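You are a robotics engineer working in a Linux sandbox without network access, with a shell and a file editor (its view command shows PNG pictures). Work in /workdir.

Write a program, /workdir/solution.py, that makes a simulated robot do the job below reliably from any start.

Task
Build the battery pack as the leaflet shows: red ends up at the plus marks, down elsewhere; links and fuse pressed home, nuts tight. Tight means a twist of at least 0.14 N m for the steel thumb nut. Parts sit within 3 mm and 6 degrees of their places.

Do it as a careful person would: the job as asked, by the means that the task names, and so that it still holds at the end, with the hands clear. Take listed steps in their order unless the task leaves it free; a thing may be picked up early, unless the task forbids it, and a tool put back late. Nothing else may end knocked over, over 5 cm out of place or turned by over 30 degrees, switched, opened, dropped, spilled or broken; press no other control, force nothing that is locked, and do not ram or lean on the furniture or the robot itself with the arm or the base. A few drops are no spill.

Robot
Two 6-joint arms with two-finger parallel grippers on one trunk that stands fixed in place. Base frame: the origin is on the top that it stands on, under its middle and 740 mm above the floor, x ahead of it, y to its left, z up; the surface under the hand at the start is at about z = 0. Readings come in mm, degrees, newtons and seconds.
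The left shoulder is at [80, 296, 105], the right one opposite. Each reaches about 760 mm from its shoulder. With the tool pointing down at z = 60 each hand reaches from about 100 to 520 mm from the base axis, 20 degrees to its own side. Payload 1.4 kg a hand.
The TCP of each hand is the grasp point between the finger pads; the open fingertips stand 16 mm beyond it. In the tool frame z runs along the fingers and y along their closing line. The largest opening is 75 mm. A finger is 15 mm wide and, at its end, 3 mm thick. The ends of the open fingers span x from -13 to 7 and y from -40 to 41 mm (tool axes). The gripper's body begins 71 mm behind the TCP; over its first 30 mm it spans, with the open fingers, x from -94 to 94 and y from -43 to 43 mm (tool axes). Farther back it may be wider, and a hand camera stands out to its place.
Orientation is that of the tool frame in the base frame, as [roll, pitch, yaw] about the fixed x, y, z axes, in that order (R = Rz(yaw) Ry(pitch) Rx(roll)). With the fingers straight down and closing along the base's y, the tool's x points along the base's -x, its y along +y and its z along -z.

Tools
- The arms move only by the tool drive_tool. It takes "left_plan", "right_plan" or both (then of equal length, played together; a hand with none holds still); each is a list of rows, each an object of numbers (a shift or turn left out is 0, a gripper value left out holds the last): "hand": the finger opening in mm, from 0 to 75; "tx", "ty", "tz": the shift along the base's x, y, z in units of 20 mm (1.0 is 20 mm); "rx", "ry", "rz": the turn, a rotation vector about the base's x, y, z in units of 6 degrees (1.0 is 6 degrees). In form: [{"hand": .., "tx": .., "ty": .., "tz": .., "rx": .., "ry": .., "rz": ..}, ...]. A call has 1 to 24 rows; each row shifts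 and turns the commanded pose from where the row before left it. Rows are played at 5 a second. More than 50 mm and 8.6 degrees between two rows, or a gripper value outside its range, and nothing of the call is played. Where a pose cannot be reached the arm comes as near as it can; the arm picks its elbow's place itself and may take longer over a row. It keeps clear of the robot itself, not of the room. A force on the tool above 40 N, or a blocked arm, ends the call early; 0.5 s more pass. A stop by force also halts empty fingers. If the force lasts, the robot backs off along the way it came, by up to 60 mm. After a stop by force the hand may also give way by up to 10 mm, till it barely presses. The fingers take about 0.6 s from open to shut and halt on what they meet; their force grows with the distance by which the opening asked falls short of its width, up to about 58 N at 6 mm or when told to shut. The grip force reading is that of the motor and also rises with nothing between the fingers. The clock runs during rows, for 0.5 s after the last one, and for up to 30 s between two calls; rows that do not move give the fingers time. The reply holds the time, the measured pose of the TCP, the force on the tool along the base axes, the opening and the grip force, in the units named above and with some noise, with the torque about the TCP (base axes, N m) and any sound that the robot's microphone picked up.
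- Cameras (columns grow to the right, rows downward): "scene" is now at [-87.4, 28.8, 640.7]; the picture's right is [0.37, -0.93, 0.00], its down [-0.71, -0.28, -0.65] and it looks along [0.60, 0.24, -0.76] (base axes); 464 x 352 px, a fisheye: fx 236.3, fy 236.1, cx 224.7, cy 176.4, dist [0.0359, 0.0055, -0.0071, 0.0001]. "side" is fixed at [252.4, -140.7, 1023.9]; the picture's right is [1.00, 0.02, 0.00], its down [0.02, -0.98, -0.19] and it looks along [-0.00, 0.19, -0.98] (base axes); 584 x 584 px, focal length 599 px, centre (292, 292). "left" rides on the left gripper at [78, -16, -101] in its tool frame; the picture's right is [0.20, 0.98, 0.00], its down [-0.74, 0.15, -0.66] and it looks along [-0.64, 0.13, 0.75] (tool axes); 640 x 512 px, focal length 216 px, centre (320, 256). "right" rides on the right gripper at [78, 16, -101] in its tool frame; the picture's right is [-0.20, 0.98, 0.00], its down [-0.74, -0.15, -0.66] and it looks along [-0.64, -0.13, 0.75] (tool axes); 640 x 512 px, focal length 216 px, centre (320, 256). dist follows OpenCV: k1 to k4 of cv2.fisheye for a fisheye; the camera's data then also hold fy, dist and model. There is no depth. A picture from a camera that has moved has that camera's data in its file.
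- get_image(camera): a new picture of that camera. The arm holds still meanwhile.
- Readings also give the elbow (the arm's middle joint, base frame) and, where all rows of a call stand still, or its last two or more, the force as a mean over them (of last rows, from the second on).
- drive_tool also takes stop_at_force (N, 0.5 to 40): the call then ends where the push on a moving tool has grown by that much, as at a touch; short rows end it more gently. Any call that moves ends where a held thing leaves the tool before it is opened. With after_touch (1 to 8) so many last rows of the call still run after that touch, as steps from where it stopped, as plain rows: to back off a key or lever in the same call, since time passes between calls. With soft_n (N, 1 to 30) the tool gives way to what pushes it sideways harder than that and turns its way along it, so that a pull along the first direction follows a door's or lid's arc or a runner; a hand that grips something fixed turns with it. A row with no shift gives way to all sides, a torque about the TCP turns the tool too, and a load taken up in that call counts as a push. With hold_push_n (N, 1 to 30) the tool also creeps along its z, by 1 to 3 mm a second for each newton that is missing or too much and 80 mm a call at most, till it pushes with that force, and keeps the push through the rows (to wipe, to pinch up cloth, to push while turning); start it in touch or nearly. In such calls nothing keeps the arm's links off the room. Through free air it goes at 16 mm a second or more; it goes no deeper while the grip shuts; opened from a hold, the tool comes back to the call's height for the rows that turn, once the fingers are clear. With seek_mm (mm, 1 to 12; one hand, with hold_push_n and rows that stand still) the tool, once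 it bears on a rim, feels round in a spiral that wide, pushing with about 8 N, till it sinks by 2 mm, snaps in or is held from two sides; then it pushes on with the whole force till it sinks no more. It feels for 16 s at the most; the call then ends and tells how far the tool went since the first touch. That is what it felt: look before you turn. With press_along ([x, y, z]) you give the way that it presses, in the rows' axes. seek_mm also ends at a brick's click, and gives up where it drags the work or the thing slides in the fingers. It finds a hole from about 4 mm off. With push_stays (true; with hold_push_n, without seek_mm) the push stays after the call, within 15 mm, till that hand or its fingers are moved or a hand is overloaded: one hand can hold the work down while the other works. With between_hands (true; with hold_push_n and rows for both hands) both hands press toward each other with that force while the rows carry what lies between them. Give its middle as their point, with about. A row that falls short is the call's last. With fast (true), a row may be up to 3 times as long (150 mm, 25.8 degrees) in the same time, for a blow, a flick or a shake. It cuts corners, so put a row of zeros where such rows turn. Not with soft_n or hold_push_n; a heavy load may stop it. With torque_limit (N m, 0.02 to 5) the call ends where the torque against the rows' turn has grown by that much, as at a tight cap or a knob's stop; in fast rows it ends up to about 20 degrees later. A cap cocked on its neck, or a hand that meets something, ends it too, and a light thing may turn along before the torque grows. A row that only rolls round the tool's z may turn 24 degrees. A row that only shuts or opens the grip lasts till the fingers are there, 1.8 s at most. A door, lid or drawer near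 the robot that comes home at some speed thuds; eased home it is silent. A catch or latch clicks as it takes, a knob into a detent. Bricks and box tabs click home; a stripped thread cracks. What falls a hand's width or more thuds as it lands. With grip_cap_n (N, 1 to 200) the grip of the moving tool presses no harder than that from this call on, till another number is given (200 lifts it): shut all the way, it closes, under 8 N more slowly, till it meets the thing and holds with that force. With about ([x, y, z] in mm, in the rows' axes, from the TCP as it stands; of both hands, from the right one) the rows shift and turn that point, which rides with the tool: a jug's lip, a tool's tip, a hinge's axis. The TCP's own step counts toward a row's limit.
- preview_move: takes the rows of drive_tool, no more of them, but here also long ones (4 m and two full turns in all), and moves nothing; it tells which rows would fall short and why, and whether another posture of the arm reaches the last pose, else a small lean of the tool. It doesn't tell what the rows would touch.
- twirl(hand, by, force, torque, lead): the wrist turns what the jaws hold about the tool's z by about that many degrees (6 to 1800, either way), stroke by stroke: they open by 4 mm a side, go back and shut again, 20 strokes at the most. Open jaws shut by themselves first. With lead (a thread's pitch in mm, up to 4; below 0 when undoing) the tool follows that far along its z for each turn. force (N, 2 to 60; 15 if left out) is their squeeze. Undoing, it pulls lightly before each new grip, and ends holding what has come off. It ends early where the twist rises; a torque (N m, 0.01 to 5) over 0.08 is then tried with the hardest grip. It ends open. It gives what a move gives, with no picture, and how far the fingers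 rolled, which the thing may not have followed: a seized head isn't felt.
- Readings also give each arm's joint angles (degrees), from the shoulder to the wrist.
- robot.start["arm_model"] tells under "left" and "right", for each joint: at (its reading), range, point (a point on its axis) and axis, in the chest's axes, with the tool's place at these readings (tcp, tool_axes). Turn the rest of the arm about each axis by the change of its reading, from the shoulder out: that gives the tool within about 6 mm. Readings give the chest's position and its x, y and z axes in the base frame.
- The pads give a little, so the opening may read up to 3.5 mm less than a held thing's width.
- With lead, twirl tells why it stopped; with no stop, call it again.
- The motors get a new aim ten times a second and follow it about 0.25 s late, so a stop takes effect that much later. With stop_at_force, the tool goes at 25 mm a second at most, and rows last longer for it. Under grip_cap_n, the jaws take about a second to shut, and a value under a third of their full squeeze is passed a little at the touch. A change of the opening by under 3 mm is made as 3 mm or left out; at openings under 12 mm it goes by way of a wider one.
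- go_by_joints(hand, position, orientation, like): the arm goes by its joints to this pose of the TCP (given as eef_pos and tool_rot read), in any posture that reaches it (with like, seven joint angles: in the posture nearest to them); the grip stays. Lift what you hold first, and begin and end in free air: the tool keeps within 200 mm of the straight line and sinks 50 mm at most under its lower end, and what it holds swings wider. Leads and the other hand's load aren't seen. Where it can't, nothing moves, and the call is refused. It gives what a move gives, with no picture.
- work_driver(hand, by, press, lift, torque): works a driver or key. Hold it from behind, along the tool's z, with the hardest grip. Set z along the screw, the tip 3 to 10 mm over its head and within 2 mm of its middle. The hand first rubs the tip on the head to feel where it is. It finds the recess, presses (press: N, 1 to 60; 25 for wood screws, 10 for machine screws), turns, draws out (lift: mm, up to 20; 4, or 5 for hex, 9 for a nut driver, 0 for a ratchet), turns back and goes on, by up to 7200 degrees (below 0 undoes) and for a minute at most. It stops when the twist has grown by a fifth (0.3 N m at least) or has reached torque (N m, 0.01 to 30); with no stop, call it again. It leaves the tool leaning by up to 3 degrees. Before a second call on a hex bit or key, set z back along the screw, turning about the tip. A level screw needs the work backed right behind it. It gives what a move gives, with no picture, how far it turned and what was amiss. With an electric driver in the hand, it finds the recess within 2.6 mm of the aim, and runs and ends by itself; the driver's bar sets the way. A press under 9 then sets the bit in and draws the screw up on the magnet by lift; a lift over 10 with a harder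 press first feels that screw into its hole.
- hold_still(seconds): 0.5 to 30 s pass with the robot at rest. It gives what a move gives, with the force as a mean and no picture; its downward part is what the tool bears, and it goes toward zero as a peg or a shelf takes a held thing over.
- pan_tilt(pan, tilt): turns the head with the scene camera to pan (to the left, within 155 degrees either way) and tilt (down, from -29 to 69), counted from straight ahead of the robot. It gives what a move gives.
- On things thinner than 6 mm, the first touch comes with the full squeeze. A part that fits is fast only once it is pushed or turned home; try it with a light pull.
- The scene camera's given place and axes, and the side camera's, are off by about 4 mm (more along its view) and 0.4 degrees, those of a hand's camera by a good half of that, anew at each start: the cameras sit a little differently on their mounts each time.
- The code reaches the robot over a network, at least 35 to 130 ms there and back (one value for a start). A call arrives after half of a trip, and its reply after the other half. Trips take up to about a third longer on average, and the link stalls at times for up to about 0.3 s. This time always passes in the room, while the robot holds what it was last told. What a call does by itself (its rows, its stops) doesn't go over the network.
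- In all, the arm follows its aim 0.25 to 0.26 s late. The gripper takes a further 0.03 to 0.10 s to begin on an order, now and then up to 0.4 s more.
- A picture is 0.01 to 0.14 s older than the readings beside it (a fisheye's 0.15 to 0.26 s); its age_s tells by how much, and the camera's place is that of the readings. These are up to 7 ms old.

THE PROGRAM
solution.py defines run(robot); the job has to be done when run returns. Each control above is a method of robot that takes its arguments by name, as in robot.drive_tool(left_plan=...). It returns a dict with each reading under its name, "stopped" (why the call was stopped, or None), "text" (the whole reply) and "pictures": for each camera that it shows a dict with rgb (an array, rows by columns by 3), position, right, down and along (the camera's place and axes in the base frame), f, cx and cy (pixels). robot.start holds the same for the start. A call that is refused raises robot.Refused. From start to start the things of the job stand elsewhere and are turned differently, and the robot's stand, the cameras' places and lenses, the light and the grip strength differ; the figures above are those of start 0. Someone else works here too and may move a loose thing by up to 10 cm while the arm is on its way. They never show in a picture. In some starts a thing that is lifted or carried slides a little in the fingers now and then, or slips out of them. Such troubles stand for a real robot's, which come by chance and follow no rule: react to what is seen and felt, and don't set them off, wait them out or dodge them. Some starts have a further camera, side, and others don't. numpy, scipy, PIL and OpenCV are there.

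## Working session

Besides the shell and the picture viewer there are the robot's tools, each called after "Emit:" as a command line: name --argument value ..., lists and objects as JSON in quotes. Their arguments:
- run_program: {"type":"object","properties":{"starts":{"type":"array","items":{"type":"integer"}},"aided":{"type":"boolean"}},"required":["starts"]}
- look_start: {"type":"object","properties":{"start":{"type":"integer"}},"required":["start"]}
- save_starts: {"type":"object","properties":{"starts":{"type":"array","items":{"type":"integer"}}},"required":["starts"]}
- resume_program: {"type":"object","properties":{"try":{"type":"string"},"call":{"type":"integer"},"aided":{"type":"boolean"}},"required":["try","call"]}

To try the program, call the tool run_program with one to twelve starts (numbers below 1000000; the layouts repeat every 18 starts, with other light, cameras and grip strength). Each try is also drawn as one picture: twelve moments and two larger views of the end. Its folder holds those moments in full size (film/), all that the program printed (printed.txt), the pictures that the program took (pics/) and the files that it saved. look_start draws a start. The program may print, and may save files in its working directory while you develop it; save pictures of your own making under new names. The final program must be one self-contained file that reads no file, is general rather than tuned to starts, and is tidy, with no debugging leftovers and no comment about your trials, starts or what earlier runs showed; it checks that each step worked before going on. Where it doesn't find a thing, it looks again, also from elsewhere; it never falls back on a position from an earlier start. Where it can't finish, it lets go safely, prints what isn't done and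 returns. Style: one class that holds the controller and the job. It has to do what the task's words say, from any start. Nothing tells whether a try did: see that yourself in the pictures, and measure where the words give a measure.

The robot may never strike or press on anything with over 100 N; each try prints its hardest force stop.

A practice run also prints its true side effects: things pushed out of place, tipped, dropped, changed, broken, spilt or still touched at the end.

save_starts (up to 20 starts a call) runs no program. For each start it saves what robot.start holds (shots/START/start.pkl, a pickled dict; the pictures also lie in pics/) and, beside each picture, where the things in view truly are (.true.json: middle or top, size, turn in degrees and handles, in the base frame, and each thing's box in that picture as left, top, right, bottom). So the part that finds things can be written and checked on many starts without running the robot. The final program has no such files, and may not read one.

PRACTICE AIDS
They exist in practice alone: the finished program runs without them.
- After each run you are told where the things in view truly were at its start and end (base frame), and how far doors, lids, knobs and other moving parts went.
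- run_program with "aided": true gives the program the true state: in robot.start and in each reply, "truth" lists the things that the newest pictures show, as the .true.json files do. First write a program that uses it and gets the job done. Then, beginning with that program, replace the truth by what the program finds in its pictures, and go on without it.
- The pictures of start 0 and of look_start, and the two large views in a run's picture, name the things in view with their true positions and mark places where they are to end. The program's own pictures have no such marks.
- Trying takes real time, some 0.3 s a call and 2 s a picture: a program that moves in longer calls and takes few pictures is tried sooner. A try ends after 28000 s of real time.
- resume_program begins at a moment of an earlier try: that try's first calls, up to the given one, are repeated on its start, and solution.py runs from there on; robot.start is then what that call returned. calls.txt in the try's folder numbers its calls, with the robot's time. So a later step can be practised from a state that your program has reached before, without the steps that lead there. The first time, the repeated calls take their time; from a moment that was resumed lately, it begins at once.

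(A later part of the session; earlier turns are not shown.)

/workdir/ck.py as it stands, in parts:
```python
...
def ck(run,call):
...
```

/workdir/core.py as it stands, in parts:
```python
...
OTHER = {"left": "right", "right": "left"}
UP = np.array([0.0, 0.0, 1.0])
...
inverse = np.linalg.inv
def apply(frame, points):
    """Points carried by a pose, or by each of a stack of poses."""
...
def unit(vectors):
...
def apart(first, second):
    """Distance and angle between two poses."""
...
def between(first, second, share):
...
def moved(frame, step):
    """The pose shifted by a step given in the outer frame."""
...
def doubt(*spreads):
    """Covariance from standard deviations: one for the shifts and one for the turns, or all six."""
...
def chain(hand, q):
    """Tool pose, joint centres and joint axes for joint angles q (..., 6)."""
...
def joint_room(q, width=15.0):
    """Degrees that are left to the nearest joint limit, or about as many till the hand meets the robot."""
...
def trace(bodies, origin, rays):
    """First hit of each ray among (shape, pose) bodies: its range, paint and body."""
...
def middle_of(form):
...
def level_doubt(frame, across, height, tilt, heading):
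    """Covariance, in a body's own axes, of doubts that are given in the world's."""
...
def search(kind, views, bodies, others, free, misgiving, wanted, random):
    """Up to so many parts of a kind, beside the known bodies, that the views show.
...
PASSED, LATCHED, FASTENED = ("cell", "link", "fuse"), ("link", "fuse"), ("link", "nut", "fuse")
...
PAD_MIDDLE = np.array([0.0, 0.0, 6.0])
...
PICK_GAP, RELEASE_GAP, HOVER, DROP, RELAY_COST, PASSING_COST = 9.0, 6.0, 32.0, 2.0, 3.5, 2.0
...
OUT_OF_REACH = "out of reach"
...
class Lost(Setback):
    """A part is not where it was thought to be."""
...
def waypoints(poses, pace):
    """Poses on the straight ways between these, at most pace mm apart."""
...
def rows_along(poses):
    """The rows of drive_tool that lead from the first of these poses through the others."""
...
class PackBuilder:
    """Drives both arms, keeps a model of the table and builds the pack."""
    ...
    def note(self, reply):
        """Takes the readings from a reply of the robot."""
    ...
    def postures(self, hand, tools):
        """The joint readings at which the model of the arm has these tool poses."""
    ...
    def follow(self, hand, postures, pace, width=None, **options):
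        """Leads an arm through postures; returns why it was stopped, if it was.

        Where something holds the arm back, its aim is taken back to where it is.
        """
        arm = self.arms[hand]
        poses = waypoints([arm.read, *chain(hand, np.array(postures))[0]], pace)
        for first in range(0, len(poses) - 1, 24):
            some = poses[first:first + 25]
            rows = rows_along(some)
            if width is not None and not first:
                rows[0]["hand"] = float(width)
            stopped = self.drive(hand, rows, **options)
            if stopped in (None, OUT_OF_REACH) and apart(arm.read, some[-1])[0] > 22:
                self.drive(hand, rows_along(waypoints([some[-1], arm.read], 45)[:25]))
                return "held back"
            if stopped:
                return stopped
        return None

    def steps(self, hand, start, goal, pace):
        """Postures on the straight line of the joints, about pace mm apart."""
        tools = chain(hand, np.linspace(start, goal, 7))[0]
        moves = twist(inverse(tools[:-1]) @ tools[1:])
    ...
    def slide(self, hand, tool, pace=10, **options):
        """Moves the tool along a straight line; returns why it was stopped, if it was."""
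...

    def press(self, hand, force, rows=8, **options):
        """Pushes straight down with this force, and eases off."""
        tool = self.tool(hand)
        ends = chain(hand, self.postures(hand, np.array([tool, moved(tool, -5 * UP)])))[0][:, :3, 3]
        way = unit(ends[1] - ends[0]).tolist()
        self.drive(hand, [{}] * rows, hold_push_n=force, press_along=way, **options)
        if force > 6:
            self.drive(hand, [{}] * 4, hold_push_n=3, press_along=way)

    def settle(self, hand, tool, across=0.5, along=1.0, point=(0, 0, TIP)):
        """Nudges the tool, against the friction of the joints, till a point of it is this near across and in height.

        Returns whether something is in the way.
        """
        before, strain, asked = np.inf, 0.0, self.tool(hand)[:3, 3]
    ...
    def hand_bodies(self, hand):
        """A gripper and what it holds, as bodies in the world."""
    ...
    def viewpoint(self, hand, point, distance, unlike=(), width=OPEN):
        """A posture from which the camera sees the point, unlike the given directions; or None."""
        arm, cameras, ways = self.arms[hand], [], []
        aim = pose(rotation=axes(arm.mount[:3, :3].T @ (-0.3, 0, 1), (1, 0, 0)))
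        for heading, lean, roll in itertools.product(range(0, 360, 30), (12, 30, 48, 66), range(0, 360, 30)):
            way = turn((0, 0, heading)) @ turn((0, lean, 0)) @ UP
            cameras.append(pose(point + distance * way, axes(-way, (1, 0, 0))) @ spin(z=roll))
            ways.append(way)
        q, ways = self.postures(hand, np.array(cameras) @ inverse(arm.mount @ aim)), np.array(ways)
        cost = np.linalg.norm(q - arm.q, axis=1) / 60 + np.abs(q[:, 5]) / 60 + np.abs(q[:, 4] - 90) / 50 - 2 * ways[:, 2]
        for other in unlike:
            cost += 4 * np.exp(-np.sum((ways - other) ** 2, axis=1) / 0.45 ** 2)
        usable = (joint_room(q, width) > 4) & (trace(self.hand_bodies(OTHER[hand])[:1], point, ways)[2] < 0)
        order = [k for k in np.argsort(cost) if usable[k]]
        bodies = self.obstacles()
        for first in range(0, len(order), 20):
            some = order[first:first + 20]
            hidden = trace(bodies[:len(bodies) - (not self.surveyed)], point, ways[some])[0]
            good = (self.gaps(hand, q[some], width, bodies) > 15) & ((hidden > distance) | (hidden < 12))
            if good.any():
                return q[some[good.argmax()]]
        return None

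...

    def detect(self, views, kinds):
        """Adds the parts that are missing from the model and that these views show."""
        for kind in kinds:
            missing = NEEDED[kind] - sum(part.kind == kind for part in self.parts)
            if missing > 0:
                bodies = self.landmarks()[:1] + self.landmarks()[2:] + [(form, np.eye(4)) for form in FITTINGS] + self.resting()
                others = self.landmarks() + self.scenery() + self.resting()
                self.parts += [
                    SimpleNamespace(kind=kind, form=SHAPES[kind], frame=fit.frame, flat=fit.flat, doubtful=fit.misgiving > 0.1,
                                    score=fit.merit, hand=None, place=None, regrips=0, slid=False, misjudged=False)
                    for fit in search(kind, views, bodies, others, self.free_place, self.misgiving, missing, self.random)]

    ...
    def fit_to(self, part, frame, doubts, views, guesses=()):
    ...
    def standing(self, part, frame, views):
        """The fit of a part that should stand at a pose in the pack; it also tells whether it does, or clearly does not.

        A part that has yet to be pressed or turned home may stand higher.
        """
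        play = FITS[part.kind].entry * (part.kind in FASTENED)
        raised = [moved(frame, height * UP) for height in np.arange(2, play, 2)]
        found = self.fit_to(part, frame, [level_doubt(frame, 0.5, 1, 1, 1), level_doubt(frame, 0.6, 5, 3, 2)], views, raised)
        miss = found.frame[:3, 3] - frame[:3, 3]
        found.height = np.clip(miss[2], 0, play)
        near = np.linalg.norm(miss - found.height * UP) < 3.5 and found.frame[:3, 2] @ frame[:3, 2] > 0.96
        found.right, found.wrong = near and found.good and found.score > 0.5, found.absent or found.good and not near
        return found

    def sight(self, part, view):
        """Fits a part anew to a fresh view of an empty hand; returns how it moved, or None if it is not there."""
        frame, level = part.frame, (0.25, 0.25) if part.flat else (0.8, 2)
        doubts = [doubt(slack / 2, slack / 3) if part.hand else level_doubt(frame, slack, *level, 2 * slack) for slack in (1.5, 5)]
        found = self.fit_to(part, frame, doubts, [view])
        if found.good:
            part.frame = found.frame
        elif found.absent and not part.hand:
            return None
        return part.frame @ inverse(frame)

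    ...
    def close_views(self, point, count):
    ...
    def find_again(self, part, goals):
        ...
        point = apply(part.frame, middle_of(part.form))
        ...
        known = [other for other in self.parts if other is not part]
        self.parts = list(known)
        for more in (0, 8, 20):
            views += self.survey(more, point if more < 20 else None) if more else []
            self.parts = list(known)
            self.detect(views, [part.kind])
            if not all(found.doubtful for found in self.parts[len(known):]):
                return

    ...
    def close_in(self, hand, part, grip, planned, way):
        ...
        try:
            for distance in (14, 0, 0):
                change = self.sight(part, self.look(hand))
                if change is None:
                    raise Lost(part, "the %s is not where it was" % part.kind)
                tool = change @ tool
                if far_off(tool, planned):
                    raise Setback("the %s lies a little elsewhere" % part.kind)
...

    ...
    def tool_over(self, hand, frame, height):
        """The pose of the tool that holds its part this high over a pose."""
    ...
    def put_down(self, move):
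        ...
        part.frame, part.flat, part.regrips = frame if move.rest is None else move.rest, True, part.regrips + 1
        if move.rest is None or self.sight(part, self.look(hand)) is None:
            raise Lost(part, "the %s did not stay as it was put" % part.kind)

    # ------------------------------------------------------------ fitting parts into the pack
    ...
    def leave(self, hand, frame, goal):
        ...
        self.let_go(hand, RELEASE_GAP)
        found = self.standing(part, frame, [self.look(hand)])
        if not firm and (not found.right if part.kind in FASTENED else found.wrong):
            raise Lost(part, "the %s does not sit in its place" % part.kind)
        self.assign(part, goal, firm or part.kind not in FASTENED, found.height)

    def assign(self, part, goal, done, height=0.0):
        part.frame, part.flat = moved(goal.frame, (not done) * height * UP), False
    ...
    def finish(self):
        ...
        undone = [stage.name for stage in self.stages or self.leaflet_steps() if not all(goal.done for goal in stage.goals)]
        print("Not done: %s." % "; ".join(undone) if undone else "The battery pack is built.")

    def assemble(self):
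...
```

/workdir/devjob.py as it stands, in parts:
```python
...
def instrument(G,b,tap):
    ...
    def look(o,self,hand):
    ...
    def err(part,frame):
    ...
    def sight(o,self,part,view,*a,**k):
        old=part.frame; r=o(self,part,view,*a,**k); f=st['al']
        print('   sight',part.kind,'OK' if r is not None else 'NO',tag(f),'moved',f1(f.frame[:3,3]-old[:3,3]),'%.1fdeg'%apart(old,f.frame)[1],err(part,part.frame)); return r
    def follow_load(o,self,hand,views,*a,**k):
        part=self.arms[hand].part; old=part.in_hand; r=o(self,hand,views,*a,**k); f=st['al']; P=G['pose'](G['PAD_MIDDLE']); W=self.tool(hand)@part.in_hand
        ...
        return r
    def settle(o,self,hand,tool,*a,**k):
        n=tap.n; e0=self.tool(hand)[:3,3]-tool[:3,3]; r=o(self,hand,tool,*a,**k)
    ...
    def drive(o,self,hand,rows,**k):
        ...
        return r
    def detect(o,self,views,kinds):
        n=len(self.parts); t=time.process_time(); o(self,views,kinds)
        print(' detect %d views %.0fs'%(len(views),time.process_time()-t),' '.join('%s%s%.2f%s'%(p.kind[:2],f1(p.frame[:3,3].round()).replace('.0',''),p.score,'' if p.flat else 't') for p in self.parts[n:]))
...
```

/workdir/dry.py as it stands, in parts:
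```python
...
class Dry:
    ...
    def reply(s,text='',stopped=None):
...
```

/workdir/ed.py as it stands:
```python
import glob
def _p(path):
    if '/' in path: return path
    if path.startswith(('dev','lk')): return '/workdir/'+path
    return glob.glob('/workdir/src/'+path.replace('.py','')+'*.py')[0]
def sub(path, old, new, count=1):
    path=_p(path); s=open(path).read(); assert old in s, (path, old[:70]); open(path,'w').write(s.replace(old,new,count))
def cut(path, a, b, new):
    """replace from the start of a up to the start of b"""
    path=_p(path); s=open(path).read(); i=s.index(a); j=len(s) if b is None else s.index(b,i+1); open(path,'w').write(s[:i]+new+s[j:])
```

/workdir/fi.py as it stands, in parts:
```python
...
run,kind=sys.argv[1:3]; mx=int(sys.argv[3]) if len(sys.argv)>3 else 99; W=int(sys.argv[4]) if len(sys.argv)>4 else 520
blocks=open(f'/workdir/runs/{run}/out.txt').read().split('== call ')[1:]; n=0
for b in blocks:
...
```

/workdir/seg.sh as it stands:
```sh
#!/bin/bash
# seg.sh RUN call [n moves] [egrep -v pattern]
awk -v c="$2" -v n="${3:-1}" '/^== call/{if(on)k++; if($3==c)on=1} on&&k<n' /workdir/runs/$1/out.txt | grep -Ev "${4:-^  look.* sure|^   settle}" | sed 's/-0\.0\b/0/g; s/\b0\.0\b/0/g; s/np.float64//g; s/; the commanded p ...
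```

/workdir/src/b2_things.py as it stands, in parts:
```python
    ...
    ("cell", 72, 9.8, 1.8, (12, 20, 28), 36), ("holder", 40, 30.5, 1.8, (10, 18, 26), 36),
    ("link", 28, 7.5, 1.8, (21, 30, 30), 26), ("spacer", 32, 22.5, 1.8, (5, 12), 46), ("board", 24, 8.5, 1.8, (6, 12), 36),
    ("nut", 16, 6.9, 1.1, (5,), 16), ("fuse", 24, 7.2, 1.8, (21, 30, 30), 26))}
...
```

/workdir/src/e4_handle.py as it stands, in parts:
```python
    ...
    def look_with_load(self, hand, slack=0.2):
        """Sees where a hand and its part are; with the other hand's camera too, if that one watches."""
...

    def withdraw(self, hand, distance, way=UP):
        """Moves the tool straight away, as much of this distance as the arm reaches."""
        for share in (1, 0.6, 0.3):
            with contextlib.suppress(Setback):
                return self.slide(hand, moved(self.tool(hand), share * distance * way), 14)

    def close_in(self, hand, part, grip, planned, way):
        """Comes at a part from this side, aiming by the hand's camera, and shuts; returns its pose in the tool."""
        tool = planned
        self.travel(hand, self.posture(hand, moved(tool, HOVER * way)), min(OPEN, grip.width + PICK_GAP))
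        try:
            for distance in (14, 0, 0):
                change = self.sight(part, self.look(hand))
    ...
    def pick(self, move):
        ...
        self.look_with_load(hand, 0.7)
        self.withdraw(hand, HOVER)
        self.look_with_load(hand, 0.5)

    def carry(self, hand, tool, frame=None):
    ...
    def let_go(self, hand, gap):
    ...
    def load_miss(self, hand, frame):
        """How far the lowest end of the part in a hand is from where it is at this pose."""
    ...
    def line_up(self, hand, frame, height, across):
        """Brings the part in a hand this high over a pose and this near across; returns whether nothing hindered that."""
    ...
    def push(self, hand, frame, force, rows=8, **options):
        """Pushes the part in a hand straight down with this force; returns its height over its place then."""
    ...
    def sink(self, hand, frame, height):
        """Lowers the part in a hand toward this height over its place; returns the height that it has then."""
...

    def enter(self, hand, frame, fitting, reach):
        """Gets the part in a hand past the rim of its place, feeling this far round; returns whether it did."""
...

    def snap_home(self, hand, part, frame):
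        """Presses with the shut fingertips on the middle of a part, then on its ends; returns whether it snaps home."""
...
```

View /workdir/v/tmp.png

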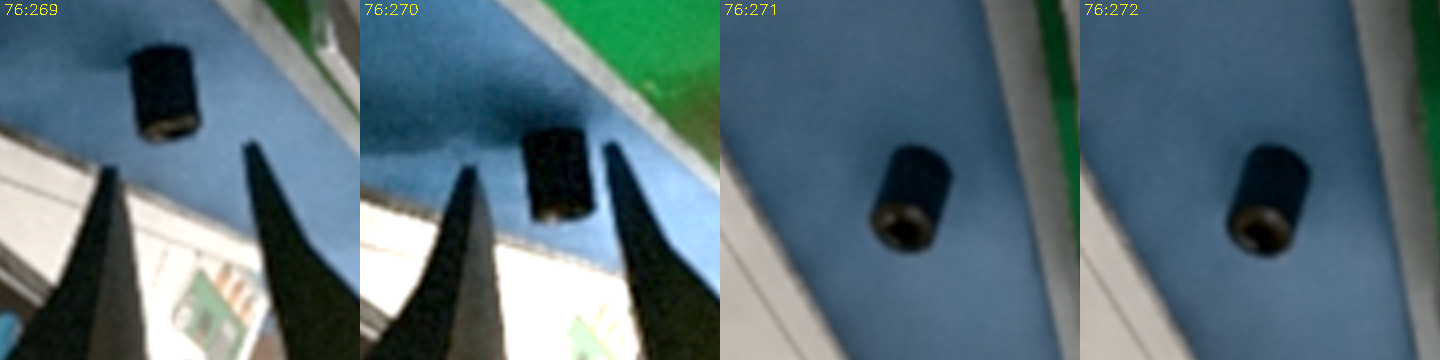

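```bash
cd /workdir && cat > /tmp/x.py <<'E'
import sys; sys.path.insert(0,'/workdir')
from ed import *
sub('e1_','''            if stopped in (None, OUT_OF_REACH) and apart(arm.read, some[-1])[0] > 22:
                self.drive(hand, rows_along(waypoints([some[-1], arm.read], 45)[:25]))
                return "held back"
            if stopped:
                return stopped
''','''            if stopped:
                return stopped
            lag = apart(arm.read, some[-1])[0]
            if lag > 25:
                self.drive(hand, rows_along(waypoints([some[-1], between(some[-1], arm.read, min(1 - 20 / lag, 80 / lag))], 45)))
                return "held back"
''')
sub('e1_','''        Where something holds the arm back, its aim is taken back to where it is.
''','''        Where something holds the arm back, its aim is taken back toward where it is.
''')
cut('e1_','    def press(self','    def settle(','''    def press(self, hand, force, rows=8, **options):
        """Pushes straight down with this force, eases off and takes back most of the bend that is left in the wrist."""
        arm, tool = self.arms[hand], self.tool(hand)
        ends = chain(hand, self.postures(hand, np.array([tool, moved(tool, -5 * UP)])))[0][:, :3, 3]
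        way, before = unit(ends[1] - ends[0]).tolist(), arm.q
        self.drive(hand, [{}] * rows, hold_push_n=force, press_along=way, **options)
        if force > 6:
            self.drive(hand, [{}] * 4, hold_push_n=3, press_along=way)
        unbent = np.r_[arm.q[:3], before[1:4].sum() - arm.q[1:3].sum(), before[4:]]
        bend = (arm.read - chain(hand, unbent)[0])[:3, 3]
        if np.linalg.norm(bend) > 10:
            self.drive(hand, rows_along(waypoints([arm.read, moved(arm.read, bend - 5 * unit(bend))], 6)[:25]))

''')
sub('e2_','''        for other in unlike:
            cost += 4 * np.exp(-np.sum((ways - other) ** 2, axis=1) / 0.45 ** 2)
        usable = (joint_room(q, width) > 4) & (trace(self.hand_bodies(OTHER[hand])[:1], point, ways)[2] < 0)
''','''        usable = (joint_room(q, width) > 4) & (trace(self.hand_bodies(OTHER[hand])[:1], point, ways)[2] < 0)
        for other in unlike:
            likeness = np.exp(-np.sum((ways - other) ** 2, axis=1) / 0.45 ** 2)
            cost, usable = cost + 4 * likeness, usable & (likeness < 0.7)
''')
sub('e2_','def detect(self, views, kinds):','def detect(self, views, kinds, close=False):')
sub('e2_','''score=fit.merit, hand=None, place=None,''','''score=fit.merit, seen_close=close, hand=None, place=None,''')
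sub('devjob.py','def detect(o,self,views,kinds):','def detect(o,self,views,kinds,*a,**k):')
sub('devjob.py','o(self,views,kinds)','o(self,views,kinds,*a,**k)')
sub('e4_','''        found.right, found.wrong = near and found.good and found.score > 0.5, found.absent or found.good and not near
''','''        found.right = near and found.good and max(found.score, found.merit * (part.kind in LATCHED)) > 0.5
        found.wrong = found.absent or found.good and not near
''')
cut('e4_','    def sight(self','    def follow_load(','''    def sight(self, part, view, least=0.0):
        """Fits a part anew to a fresh view of an empty hand, with this merit at least; returns how it moved."""
        frame, level = part.frame, (0.25, 0.25) if part.flat else (0.8, 2)
        doubts = [doubt(slack / 2, slack / 3) if part.hand else level_doubt(frame, slack, *level, 2 * slack) for slack in (1.5, 5)]
        found = self.fit_to(part, frame, doubts, [view])
        if not part.hand and (found.merit < least or found.absent and not found.good):
            raise Lost(part, "the %s is not seen as it was thought to lie" % part.kind)
        if found.good:
            part.frame = found.frame
        return part.frame @ inverse(frame)

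''')
sub('e4_','''        self.parts = list(known)
        for more in''','''        for more in''')
sub('e4_','self.detect(views, [part.kind])','self.detect(views, [part.kind], close=not more)')
sub('e4_','''                change = self.sight(part, self.look(hand))
                if change is None:
                    raise Lost(part, "the %s is not where it was" % part.kind)
                tool = change @ tool
''','''                tool = self.sight(part, self.look(hand), 0.58 if distance and not part.seen_close else 0) @ tool
''')
sub('e4_','''        if move.rest is None or self.sight(part, self.look(hand)) is None:
            raise Lost(part, "the %s did not stay as it was put" % part.kind)
''','''        part.seen_close = False
        if move.rest is None:
            raise Lost(part, "the %s was left as it hung" % part.kind)
        self.sight(part, self.look(hand))
''')
sub('devjob.py','''        old=part.frame; r=o(self,part,view,*a,**k); f=st['al']
        print('   sight',part.kind,'OK' if r is not None else 'NO',tag(f),'moved',f1(f.frame[:3,3]-old[:3,3]),'%.1fdeg'%apart(old,f.frame)[1],err(part,part.frame)); return r
''','''        old=part.frame; r=None
        try: r=o(self,part,view,*a,**k); return r
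        finally: f=st['al']; print('   sight',part.kind,'OK' if r is not None else 'NO',tag(f),'moved',f1(f.frame[:3,3]-old[:3,3]),'%.1fdeg'%apart(old,f.frame)[1],err(part,part.frame))
''')
E
python /tmp/x.py; grep -n "score" src/e*.py
```

```text
src/e2_look.py:10:            if found.score > 0.35:
src/e2_look.py:168:                                    score=fit.merit, seen_close=close, hand=None, place=None, regrips=0, slid=False, misjudged=False)
src/e4_handle.py:19:        found.right = near and found.good and max(found.score, found.merit * (part.kind in LATCHED)) > 0.5
```

```bash
cd /workdir && grep -h -B1 "LAG .* None" runs/030*/out.txt | grep -v "^--" | paste - - | awk '{print $1,$3,$4,$(NF-1)}' | sed 's/[eo]0\.[0-9/]*//g' | sort | uniq -c | sort -rn | head -30
```

```text
      3 drive {'hold_push_n': 3} 19
      1 plan ('left', 'pick', 22
      1 load  FAR 13
```

```bash
cd /workdir && grep -h -B3 -A2 "LAG 22 None" runs/030*/out.txt | cut -c1-200; cat > /tmp/x.py <<'E'
import sys; sys.path.insert(0,'/workdir')
from ed import *
sub('e2_','def detect(self, views, kinds, close=False):','def detect(self, views, kinds, rechecked=False):')
sub('e2_','seen_close=close','rechecked=rechecked')
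sub('e4_','close=not more','rechecked=True')
sub('e4_','seen_close','rechecked',5)
cut('e4_','    def withdraw(self','    def close_in(','''    def withdraw(self, hand, distance, way=UP):
        """Moves the tool straight away, as much of this distance as the arm reaches; returns whether its load held it back."""
        for share in (1, 0.6, 0.3):
            with contextlib.suppress(Setback):
                aim = moved(self.tool(hand), share * distance * way)
                short = self.slide(hand, aim, 14) != OUT_OF_REACH and apart(self.tool(hand), aim)[0] > 11
                if short and not self.arms[hand].part:
                    self.slide(hand, aim, 14)
                return short
        return False

''')
sub('e4_','''        self.withdraw(hand, HOVER)
        self.look_with_load(hand, 0.5)
''','''        low = self.tool(hand)
        stuck = self.withdraw(hand, HOVER)
        self.look_with_load(hand, 0.5)
        if stuck:
            self.drive(hand, [{"tz": -HOVER / 80}] * 3)
            self.slide(hand, low)
            self.let_go(hand, PICK_GAP)
            raise Lost(part, "the %s is stuck" % part.kind)
''')
cut('e4_','    def enter(self','    def snap_home(','''    def astray(self, hand, frame):
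        """How far the part in a hand is beside its place."""
        return np.hypot(*self.load_miss(hand, frame)[:2])

    def enter(self, hand, frame, fitting, reach):
        """Gets the part in a hand past the rim of its place, feeling this far round; returns whether it did."""
        def inside(bite):
            depth, astray = fitting.entry - self.load_miss(hand, frame)[2], self.astray(hand, frame)
            return self.snaps or astray < 3.5 and depth > (bite if astray < 1.2 else 2 * fitting.bite)

        if not self.line_up(hand, frame, fitting.entry + 2.5, 0.4):
            return False
        self.sink(hand, frame, fitting.entry - 4.5)
        if not inside(fitting.bite) and self.astray(hand, frame) > 2.5:
            self.withdraw(hand, 6)
            self.line_up(hand, frame, fitting.entry + 2, 0.5)
        elif not inside(fitting.bite) and self.arms[hand].part.kind in LATCHED:
            self.push(hand, frame, fitting.pushes[0])
        if not inside(fitting.bite):
            self.push(hand, frame, fitting.pushes[0], 2, seek_mm=reach)
        return inside(1.1)

    def press_home(self, hand, frame, fitting):
        """Takes the part in a hand from inside its rim down to its place; returns whether it may be let go there."""
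        part = self.arms[hand].part
        latched, height = part.kind in LATCHED, self.load_miss(hand, frame)[2]
        while height > 6 and not latched:
            aim = max(height - 11, 2)
            height = self.sink(hand, frame, aim)
            if height > aim + 3:
                break
        for force in fitting.pushes:
            if self.snaps:
                break
            height = self.push(hand, frame, force)
            if height < 1.5 and not latched:
                break
        upright = (self.tool(hand) @ part.in_hand)[:3, 2] @ frame[:3, 2] > 0.96
        return upright and self.astray(hand, frame) < 4.5 and (latched or height < 4.5)

''')
E
cp src/e4_handle.py /tmp/e4_old.py; python /tmp/x.py; cat > /tmp/a.py <<'E'
import re,glob,collections,numpy as np
# (depth, astray) sequences of successful insertions
G=dict(cell=None,holder=[(0,0)],link=[(0,y) for y in (42,14,-14,-42)],spacer=[(0,72),(0,-72)],board=[(0,0)],nut=[(0,72),(0,-72)],fuse=[(0,-38)])
G['cell']=[(x,y) for x in (18,-18) for y in (42,14,-14,-42)]
Z=dict(cell=27,holder=104.5,link=89.5,spacer=104.5,board=104.5,nut=104.5,fuse=112.8)
D=collections.defaultdict(list)
for f in sorted(glob.glob('/workdir/runs/02[5-9]*/out.txt')+glob.glob('/workdir/runs/03*/out.txt')):
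    if 'start90' in f or 'start93' in f or '/029' in f: continue
    for seg in open(f).read().split('== call')[1:]:
        if "'fit_in'" not in seg or 'Trying' in seg: continue
        kind=seg.split()[2]; seg=seg.split('standing')[0].split('roll (')[0]; seq=[]
        for l in seg.split('\n'):
            m=re.search(r'load.* at \[(.*?)\] z \[(\S+) (\S+)\]',l)
            if 'seek_mm' in l: seq.append('s')
            if m:
                p=np.array(list(map(float,m[1].split())))
                if kind=='cell' and seg.count(' at [') and float(re.findall(r' at \[\S+ \S+ (\S+)\]',seg)[-1])>60: p=p+np.array([float(m[2])/57.3,float(m[3])/57.3,-1])*65
                if kind=='spacer' and float(re.findall(r' at \[\S+ \S+ (\S+)\]',seg)[-1])>92: p[2]-=14
                d=Z[kind]-p[2]
                if d>-0.8: seq.append((round(d,1),round(np.linalg.norm(G[kind]-p[:2],axis=1).min(),1)))
        a=[x for x in seq if x!='s']
        if a and (any(1.1<d<(2.2 if kind=='nut' else 3.6) and s>1.2 for d,s in a) or max(s for d,s in a)>2.4): print(f.split('/')[-2],seg.split()[0],kind,str(seq).replace('np.float64','').replace('(','').replace(')),',' |').replace(')',''))
E
python /tmp/a.py
```

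```text
   standing 1  spacer e0.11/24 o0.15 BAD [0.0 0.0 0.3] 0.0deg ERR [-6.0 -5.0 0.0]
== call 883 t=1186 board 1 cpu 166
 plan 0.9s ('left', 'pick', 'tilt', 20, '[80.0 2.1 39.2]', 'cost 2.2', 'w25')
   LAG 22 None
  look 296 l sure 0.78/201 [0.8 -0.0 -0.1 0.0 0.1 -0.0] tcp [80.5 3.2 70.8]
   sight board OK e0.87/186 o0.79 moved [0.1 0.1 -0.0] 0.0deg ERR [0.1 0.1 0.1]
025_start54 778 link [6.4, 1.7 | 7.3, 1.4 | 16.3, 3.2 | 16.8, 3.2]
025_start54 1692 fuse [3.0, 3.4]
025_start57 815 link [0.5, 1.4 | 3.2, 1.3 | 0.1, 1.7 | 7.0, 0.9 | 7.0, 0.8]
025_start57 1275 nut [2.1, 1.3]
025_start58 446 cell [1.2, 0.6 | 's', 9.7, 2.3 | 9.8, 3.0]
025_start60 607 cell [4.2, 0.2 | 10.6, 2.5]
025_start61 1296 fuse [-0.6, 0.5 | 0.8, 1.1 | 's', 3.8, 2.7 | 6.5, 1.7]
025_start62 389 cell [0.9, 1.6 | 4.1, 0.6 | 10.8, 6.9]
025_start62 474 cell [0.0, 2.6 | 's', 0.4, 7.3 | 3.4, 0.5 | 8.8, 0.6 | 10.0, 4.4]
025_start62 1475 fuse [0.1, 1.7 | 1.6, 2.1 | 's', 1.5, 2.2 | 1.0, 1.3 | 6.2, 2.2]
025_start64 1022 nut [-0.8, 1.2 | 1.7, 1.4]
025_start65 359 cell [4.7, 0.2 | 11.4, 5.0]
025_start66 601 link [1.4, 0.5 | 7.3, 2.6]
025_start66 1277 fuse [0.9, 2.1 | 's', 1.0, 2.4 | 1.2, 1.0 | 2.4, 0.5 | 2.5, 0.6 | 12.7, 3.0 | 12.8, 3.3]
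026_start73 288 cell [2.6, 0.4 | 7.2, 0.4 | 10.1, 2.5]
027_start67 235 cell [2.9, 1.0 | 6.9, 1.1 | 11.2, 3.5]
027_start67 359 cell [1.6, 1.2 | 's', 10.3, 3.1 | 10.3, 3.7]
027_start68 394 cell [2.0, 0.3 | 9.0, 0.4 | 9.3, 4.6]
027_start68 442 cell [5.0, 0.6 | 10.2, 2.6]
027_start70 566 link [1.4, 0.3 | 1.4, 0.2 | 's', 8.3, 2.5]
027_start71 64 cell [1.5, 1.3 | 's', 10.1, 1.0 | 10.1, 1.1]
027_start71 490 cell [1.7, 1.0 | 's', 10.2, 2.3 | 10.2, 2.6]
027_start74 349 cell [3.0, 0.4 | 8.0, 0.4 | 9.4, 3.4]
027_start75 236 cell [2.3, 0.6 | 7.5, 0.5 | 11.1, 3.2]
027_start75 1379 fuse [1.5, 1.3 | 1.5, 1.3 | 's', 2.7, 1.2 | 2.7, 1.1]
030_start100 1237 fuse [1.9, 1.6 | 6.9, 1.4]
030_start101 244 cell [3.0, 2.0 | 7.5, 1.3 | 9.2, 0.4]
030_start101 478 cell [1.4, 2.0 | 's', 1.4, 1.7 | 1.6, 0.4 | 's', 9.8, 0.1 | 9.8, 0.2]
030_start107 241 cell [5.8, 0.6 | 9.6, 8.1]
030_start107 336 cell [0.4, 1.7 | -0.4, 0.7 | 3.3, 0.2 | 8.5, 0.2 | 10.6, 5.1]
030_start76 205 cell [-0.4, 2.7 | 0.4, 1.3 | 's', 0.4, 2.7 | 5.8, 0.6 | 9.8, 0.1]
030_start76 950 spacer [0.9, 2.1 | 's', 8.0, 2.2 | 11.5, 3.2 | 22.3, 0.3]
030_start96 560 cell [0.3, 2.0 | 's', 13.1, 7.1 | 13.2, 7.9]
030_start97 125 cell [0.0, 2.5 | 's', -0.1, 2.2 | 3.4, 0.3 | 7.1, 0.3 | 9.8, 0.3]
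030_start98 233 cell [3.2, 1.5 | 8.9, 0.7 | 9.9, 2.1]
030_start98 356 cell [3.0, 0.4 | 8.2, 0.9 | 9.8, 2.7]
030_start98 449 cell [1.7, 0.7 | 's', 9.4, 7.7 | 9.1, 4.7]
030_start99 867 spacer ['s', 22.2, 8.8 | 22.3, 8.7]
```

```bash
cd /workdir && cat > /tmp/x.py <<'E'
import sys; sys.path.insert(0,'/workdir')
from ed import *
cut('e4_','    def astray(self','    def press_home(','''    def astray(self, hand, frame):
        """Whether a hand holds its part clearly beside its place."""
        return np.hypot(*(apply(self.tool(hand), PAD_MIDDLE) - apply(self.tool_over(hand, frame, 0), PAD_MIDDLE))[:2]) > 5.5

    def enter(self, hand, frame, fitting, reach):
        """Gets the part in a hand past the rim of its place, feeling this far round; returns whether it did."""
        latched, inside = self.arms[hand].part.kind in LATCHED, fitting.entry - fitting.bite
        if not self.line_up(hand, frame, fitting.entry + 2.5, 0.4):
            return False
        height = self.sink(hand, frame, fitting.entry - 4.5)
        if height > inside and np.hypot(*self.load_miss(hand, frame)[:2]) > 2.5:
            self.withdraw(hand, 6)
            self.line_up(hand, frame, fitting.entry + 2, 0.5)
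        elif latched and height > inside - 1.5:
            height = self.push(hand, frame, fitting.pushes[0])
        if height > inside - 1.5 * latched and not self.snaps:
            height = self.push(hand, frame, fitting.pushes[0], 2, seek_mm=reach)
            height -= (fitting.bite - 1.1) * (np.hypot(*self.load_miss(hand, frame)[:2]) < 1.2)
        return height <= inside and not self.astray(hand, frame)

''')
sub('e4_','self.astray(hand, frame) < 4.5 and','not self.astray(hand, frame) and')
sub('e4_','''        found = self.standing(part, frame, [self.look(hand)])
        if not firm and (not found.right if part.kind in FASTENED else found.wrong):
            raise Lost(part, "the %s does not sit in its place" % part.kind)
''','''        found = self.standing(part, frame, [self.look(hand)])
        if not (firm or found.right or found.wrong):
            found = self.standing(part, frame, self.close_views(apply(frame, middle_of(part.form)), 3) or [self.look(hand)])
        if not (firm or found.right) and (found.wrong or found.count > 60 or part.kind in FASTENED):
            raise Lost(part, "the %s does not sit in its place" % part.kind)
''')
sub('b2_','(5, 12), 46)','(5, 12), 26)')
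E
python /tmp/x.py; cat dry.py; cat build.py
```

```text
"""dry run without physics/pictures: checks control flow, plans and routes. python dry.py n.."""
from dev import *
import core,sys
class Dry:
    Refused=KeyboardInterrupt
    def __init__(s,b): s.b=b; s.T={h:b.arms[h].read.copy() for h in HANDS}; s.w={h:75. for h in HANDS}; s.t=0; s.grip=0; s.frame=None; s.calls=0
    def reply(s,text='',stopped=None):
        r=dict(text=text,stopped=stopped,time=s.t); s.calls+=1
        for h in HANDS: r.update({h+'_eef_pos':s.T[h][:3,3].tolist(),h+'_tool_rot':Rotation.from_matrix(s.T[h][:3,:3]).as_euler('xyz',degrees=True).tolist(),h+'_width':s.w[h],h+'_ft_force':[0,0,0],h+'_torque':[0,0,0],h+'_finger_force':0})
        return r
    def drive_tool(s,left_plan=None,right_plan=None,**k):
        text=''
        for h,plan in zip(HANDS,(left_plan,right_plan)):
            if not plan: continue
            assert 1<=len(plan)<=24
            for r in plan:
                d=np.array([r.get(a,0) for a in('tx','ty','tz','rx','ry','rz')])*np.repeat([20,6],3); assert np.linalg.norm(d[:3])<=50 and np.linalg.norm(d[3:])<=8.6
                s.T[h]=pose(s.T[h][:3,3]+d[:3],turn(d[3:])@s.T[h][:3,:3]); s.t+=.2
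                if 'hand' in r: assert 0<=r['hand']<=75; s.w[h]=r['hand'] or s.grip-1
            if 'hold_push_n' in k and 'seek_mm' not in k and s.b.arms[h].part:
                s.T[h][:3,3]+=np.array(k['press_along'])*s.b.load_miss(h,s.frame)[2]; text='heard: snap'*(s.b.arms[h].part.kind in LATCHED)
        s.turn=getattr(s,'turn',0)+('torque_limit' in k)*len(left_plan or right_plan)*7.5; s.t+=.6; stop='the torque grew' if 'torque_limit' in k and s.turn>2600 else None
        if stop and k['torque_limit']>.2: s.turn=0
        return s.reply(text,stop)
    def twirl(s,**k): return s.reply('','tight')
def look(self,hand):
    t=self.tool(hand); self.robot.t+=.3; return SimpleNamespace(hand=hand,tool=t,own=self.hand_bodies(hand),frame=t@self.arms[hand].mount,sure=True)
PackBuilder.look=look
core.refit=lambda kind,frame,*a: SimpleNamespace(frame=frame,count=50,merit=.9,score=.9,cover=doubt(.1,.1),good=True,far=False,absent=False)
_ci=PackBuilder.close_in; _fi=PackBuilder.fit_in
def close_in(self,hand,part,grip,*a): self.robot.grip=grip.width; return _ci(self,hand,part,grip,*a)
def fit_in(self,m): self.robot.frame=m.goal.frame; return _fi(self,m)
PackBuilder.close_in=close_in; PackBuilder.fit_in=fit_in
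class Skip(Exception): pass
def find_again(self,part,goals): raise Skip()
PackBuilder.find_again=find_again
if __name__=='__main__':
  for n in map(int,sys.argv[1:]):
    b=loaded(n); b.views=b.fingers=None; b.parts,b.leaflet=pickle.load(open(f'v/parts{n}.pkl','rb')); b.robot=Dry(b); t=time.time()
    for p in b.parts: p.regrips=0; p.misjudged=False; p.form=SHAPES[p.kind]
    for h in HANDS: b.arms[h].nudge=None; b.robot.T[h]=chain(h,PARKED)[0]
    b.note(b.robot.reply()); stages=b.leaflet_steps()
    for st in stages:
        b.stages=[st]
        if os.environ.get('K') and st.kind not in os.environ['K']:
            for g,p in zip(st.goals,[p for p in b.parts if p.kind==st.kind and p.place is None]): p.frame=g.frame; p.place=g; g.part=p
            continue
        try: b.assemble()
        except Skip:
            for g in st.goals:
                if g.part is None:
                    p=next(p for p in b.parts if p.kind==st.kind and p.place is None); p.frame=g.frame; p.place=g; g.part=p; p.hand=None
            for h in HANDS: b.arms[h].part=None
    print(n,'sim %.0f calls %d cpu %.0f'%(b.robot.t,b.robot.calls,time.time()-t))
import glob,sys
core=''.join(open(f).read() for f in sorted(glob.glob('/workdir/src/[a-z]*_*.py'),key=lambda f:(f.split('/')[-1][0],f.split('/')[-1][1]!='_',f)))
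open('/workdir/core.py','w').write(core)
if len(sys.argv)>1: open('/workdir/solution.py','w').write(core+(open(f'/workdir/tails/{sys.argv[1]}.py').read() if sys.argv[1]!='final' else ''))
```

```bash
cd /workdir && sed -i 's/for p in b.parts: p.regrips=0; p.misjudged=False;/for p in b.parts: p.regrips=0; p.misjudged=False; p.rechecked=False;/' dry.py && cat >> dry.py <<'E'
E
python - <<'E'
import sys; sys.path.insert(0,'/workdir')
from ed import *
sub('/workdir/dry.py',"class Skip(","""_pl=PackBuilder.plan
def plan(self,*a):
    m=_pl(self,*a)
    print('NONE' if m is None else '%s%s%d(%.0f)'%(m.hand[0].upper(),{'pick':'p','hand_over':'x','put_down':'v','fit_in':'>'}[m.act.__name__],np.degrees(np.arccos(np.clip(-m.tool[2,2],-1,1)))*np.sign(-m.tool[2,0]+1e-3),m.cost),end=' '); return m
PackBuilder.plan=plan
class Skip(""")
E
python build.py mix; ls v/parts*.pkl | wc -l; (K=spacer python dry.py 0 1 2 3 4 5 6 7 8 > /tmp/d1.txt 2>&1 &  K=spacer python dry.py 9 10 11 12 13 14 15 16 17 > /tmp/d2.txt 2>&1; wait); cat /tmp/d1.txt /tmp/d2.txt | sed 's/The battery pack is built.//' | paste - -
```

```text
14
Rp19(2) R>19(1) Rp-10(6) Rv-10(5) Lp10(2) L>10(-0) 	0 sim 78 calls 40 cpu 6
Rp9(2) R>10(1) Rp19(2) R>20(1) 	1 sim 48 calls 28 cpu 5
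Lp20(2) L>19(1) Rp40(8) Rv39(6) Rp10(2) R>9(-0) 	2 sim 74 calls 40 cpu 11
Rp16(2) R>19(1) Rp19(2) R>19(1) 	3 sim 65 calls 32 cpu 6
Rp-9(2) R>-9(1) Rp39(8) Rv39(6) Lp10(2) L>9(-0) 	4 sim 104 calls 46 cpu 8
Rp19(2) R>19(1) Lp20(2) L>19(1) 	5 sim 53 calls 29 cpu 5
Rp9(2) R>9(1) Rp20(2) R>19(1) 	6 sim 47 calls 28 cpu 5
Rp19(2) R>19(1) Rp20(2) R>19(1) 	7 sim 47 calls 28 cpu 5
Lp19(2) L>19(1) Rp36(9) Rv-33(7) Lp19(2) L>20(-0) 	8 sim 86 calls 42 cpu 8
Traceback (most recent call last):	  File "/workdir/dry.py", line 44, in <module>
IndexError: list index out of range	
```

```bash
cd /workdir && cat > dry2.py <<'E'
"""dry run of one stage from real checkpoints: python dry2.py kind run..."""
from dry import *
from ck import ck
import re
kind=sys.argv[1]
for run in sys.argv[2:]:
    m=re.search(r'== call (\d+) t=\d+ %s'%kind,open(f'runs/{run}/out.txt').read())
    if not m: continue
    b=ck(run,int(m[1])); b.robot=Dry(b); b.note(b.robot.reply()); b.barred=[]
    for p in b.parts: p.rechecked=True
    b.stages=[s for s in b.stages if s.kind==kind]
    for s in b.stages:
        for g in s.goals: g.tries=0
    PackBuilder.review=lambda s: None
    print(run,int(run.split('start')[1])%18,end=' ')
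    try: b.assemble()
    except Skip: print('SKIP')
E
R=$(ls runs | grep -E "^(025|027|030)_" ); A=$(echo "$R" | head -18); B=$(echo "$R" | tail -n +19); (python dry2.py spacer $A > /tmp/d1.txt 2>&1 & python dry2.py spacer $B > /tmp/d2.txt 2>&1; wait); cat /tmp/d1.txt /tmp/d2.txt | sed 's/The battery pack is built.//'
```

```text
025_start54 0 Rp-10(2) R>-9(1) Rp-30(7) Rv-29(5) Lp10(2) L>9(-0) 
025_start56 2 Lp39(8) Lv39(6) Rp10(2) R>9(-0) Rp-51(13) Rv49(6) Lp19(2) L>19(-0) 
025_start57 3 Rp20(2) R>19(1) Rp20(2) R>19(1) 
025_start58 4 Rp20(2) R>19(1) Rp39(8) Rv39(6) Lp10(2) L>9(-0) 
025_start59 5 Rp20(2) R>19(1) Lp19(2) L>19(1) 
025_start60 6 Rp10(2) R>9(1) Rp20(2) R>19(1) 
025_start61 7 Rp20(2) R>19(1) Rp20(2) R>19(1) 
025_start62 8 Lp19(2) L>19(1) Rp40(8) Rv-30(7) Lp19(2) L>19(-0) 
025_start63 9 Rp19(2) R>19(1) Rp9(6) Rv9(5) Lp10(2) L>9(-0) 
025_start64 10 Rp10(2) R>9(1) Rp19(2) R>19(1) 
025_start65 11 Lp20(2) L>19(1) Lp20(2) L>19(1) 
025_start66 12 Lp19(2) L>19(1) Rp20(2) R>19(1) 
027_start55 1 Rp10(2) R>9(1) Rp19(2) R>19(1) 
027_start67 13 Rp20(2) R>19(1) Lp20(2) L>19(1) 
027_start68 14 Lp9(2) L>9(1) Lp20(2) L>19(1) 
027_start69 15 Lp10(2) L>9(1) Rp20(2) R>19(1) 
027_start70 16 Rp10(2) R>9(1) Rp20(2) R>19(1) 
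027_start71 17 Lp10(2) L>10(1) NONE Trying anew: no way to handle the spacer.
SKIP
027_start72 0 Rp19(2) R>19(1) Rp-19(7) Rv-19(5) Lp10(2) L>10(-0) 
027_start74 2 Rp40(8) Rv39(6) Rp10(2) R>9(-0) Lp58(15) Lv-29(6) Lp19(2) L>19(-0) 
027_start75 3 Rp20(2) R>19(1) Rp20(2) R>19(1) 
027_start77 5 Rp20(2) R>19(1) Lp20(2) L>19(1) 
027_start78 6 Rp10(2) R>9(1) Rp21(2) R>19(1) 
030_start100 10 Rp10(2) R>9(1) Rp19(2) R>19(1) 
030_start101 11 Lp20(2) L>19(1) Lp20(2) L>19(1) 
030_start102 12 Rp20(2) R>19(1) Lp20(2) L>19(1) 
030_start107 17 Lp10(2) L>9(1) Lp20(2) L>19(1) 
030_start76 4 Rp20(2) R>19(1) Rp40(8) Rv39(6) Lp10(2) L>9(-0) 
030_start90 0 Rp19(2) R>19(1) Rp-10(6) Rv-9(5) Lp10(2) L>9(-0) 
030_start93 3 Rp19(2) R>20(1) Rp20(2) R>19(1) 
030_start96 6 Rp10(2) R>9(1) Rp19(2) R>19(1) 
030_start97 7 Rp20(2) R>19(1) Rp20(2) R>19(1) 
030_start98 8 Lp20(2) L>19(1) Rp40(9) Rv-30(6) Lp19(2) L>20(-0) 
030_start99 9 Rp20(2) R>19(1) Rp10(6) Rv9(5) Lp10(2) L>9(-0) 
```

```bash
cd /workdir && grep -m1 detect runs/030_start98/out.txt | grep -o "nu.*"; W=150 ./seg.sh 030_start98 1212 2 settle;  C=40 Z=4 COLS=4 O=1 python lk2.py 030_start98:360:100,-180,15 2>&1 | tail -n 1; grep -h -m1 detect runs/02[57]*/out.txt runs/030*/out.txt | grep -o "nu.*" | tr '\n' ';'
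```

```text
nu[128 -37 0]0.74 nu[78 113 20]0.72
== call 1212 t=1595 nut 1 cpu 205
plan 0.2s ('left', 'pick', 'tilt', 0, '[81.9 104.1 27.4]', 'cost 14.0', 'w19')
look 361 l sure 0.80/360 [-1.3 -1.1 -0.3 -0.2 -0.1 0.1] tcp [76.6 103.5 62.5]
sight nut OK e0.54/83 o0.59 moved [-0.3 0.3 0] 0.1deg ERR [0.4 0.7 2.5]
look 362 l sure 0.76/306 [0.5 -0.1 0.3 0.2 0.1 -0.1] tcp [81.5 104.3 39.6]
sight nut OK e0.58/80 o0.49 FAR moved [-1.0 0.9 0] 1.5deg ERR [-0.7 1.5 2.5]
look 363 l sure 0.73/290 [-0.1 -0.3 0.1 -0.1 -0.1 0.1] tcp [79.8 105.5 27.4]
sight nut OK e0.70/76 o0.56 moved [-0.3 -0.1 0] 0.2deg ERR [-1.1 1.4 2.5]
drive 1224 {} 0 1.3s went [0.8 0.3 -0.1] F [0 0.3 0.7] w19.2 g54
look 364 l sure 0.73/292 [0.3 0.2 0 0 -0.1 0] tcp [80.6 106.1 27.3]
load e0.76/40 o0.58 slip [0 0 0 0 0 0] w19.2 at [76.7 114.4 19.5] z [24.5 -51.8] yaw -8.5 ERR [-1.3 2.1 2.5]
look 365 l sure 0.77/316 [-0.4 0.3 0.2 -0.1 -0.1 0] tcp [82.2 105.8 56.8]
load e0.74/40 o0.57 slip [0 0 0 0 0 0] w19.2 at [78.3 114.1 49.0] z [24.5 -51.8] yaw -10.4 ERR [-0.7 1.8 2.0]
== call 1227 t=1613 nut 1 cpu 206
plan 0.3s ('left', 'put_down', 'tilt', 0, '[-91.4 -1.7 29.2]', 'cost 12.9', 'w19')
look 366 l sure 0.90/362 [-0.9 -0.3 -0.6 0 0.1 0.1] tcp [-91.4 -0.8 67.6]
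load e0.58/39 o0.48 slip [0 0 0 0 0 0] w19.2 at [-85.5 6.2 59.9] z [-37.1 -43.7] yaw 39.8 ERR [1.0 0.9 2.8]
look 367 l sure 0.90/253 [-0.5 0.2 -0.1 -0.1 -0.1 0.1] tcp [-91.5 -3.2 31.7]
load e0.64/39 o0.51 slip [0 0 0 0 0 0] w19.2 at [-85.6 3.8 23.9] z [-36.8 -44.0] yaw -110.0 ERR [0.9 1.4 2.9]
drive 1236 {} 28.0 1.3s went [-0.3 0.2 -0.1] F [-0.3 -0.8 2.3] w28.2 g0
look 368 l sure 0.89/200 [-0.5 -0.1 0 0.1 -0.1 0] tcp [-89.9 -2.8 58.7]
sight nut OK e0.63/79 o0.59 moved [0.1 -0.5 0] 0.3deg ERR [1.1 0.4 2.4]
nu[-10 139 10]0.90 nu[35 -207 10]0.86;nu[37 -200 10]0.81 nu[115 -144 10]0.74;nu[127 -186 0]0.80 nu[59 -168 10]0.80;nu[69 -212 10]0.85 nu[116 -175 10]0.75;nu[134 75 0]0.76 nu[121 -133 0]0.76;nu[39 -123 10]0.87 nu[128 64 0]0.85;nu[-11 -112 10]0.94 nu[67 -175 10]0.84;nu[80 106 10]0.93 nu[128 -37 0]0.80;nu[-11 -159 10]0.89 nu[130 -149 0]0.79;nu[100 -187 10]0.86 nu[66 -179 10]0.86;nu[89 -177 10]0.86 nu[130 -164 0]0.77;nu[11 118 10]0.92 nu[35 -219 10]0.82;nu[-18 -228 10]0.89 nu[107 -192 10]0.85;nu[93 -192 10]0.89 nu[33 -120 10]0.85;nu[58 -196 10]0.82;nu[89 -222 10]0.89 nu[-8 -173 10]0.85;nu[128 -145 0]0.74 nu[114 -185 10]0.73;nu[26 -135 10]0.87 nu[13 -175 10]0.85;nu[-10 139 10]0.91 nu[35 -207 10]0.86;nu[37 -200 10]0.83 nu[115 -144 10]0.76;nu[59 -168 10]0.78 nu[127 -186 0]0.78;nu[121 -133 0]0.77 nu[134 75 0]0.74;nu[39 -123 10]0.87 nu[128 64 0]0.83;nu[66 -179 10]0.86 nu[100 -187 10]0.85;nu[89 -177 10]0.85 nu[130 -164 0]0.82;nu[11 118 10]0.93 nu[35 -219 10]0.88;nu[26 -135 10]0.92 nu[13 -175 10]0.87;nu[37 -200 10]0.87;nu[69 -212 10]0.83 nu[116 -175 10]0.71;nu[-10 139 10]0.93 nu[35 -207 10]0.88;nu[127 -186 0]0.78 nu[59 -168 10]0.78;nu[39 -123 10]0.87 nu[128 64 0]0.79;nu[-11 -112 28]0.86t nu[67 -175 10]0.83;nu[128 -37 0]0.74 nu[78 113 20]0.72;nu[-11 -159 10]0.86 nu[130 -149 0]0.78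;
```

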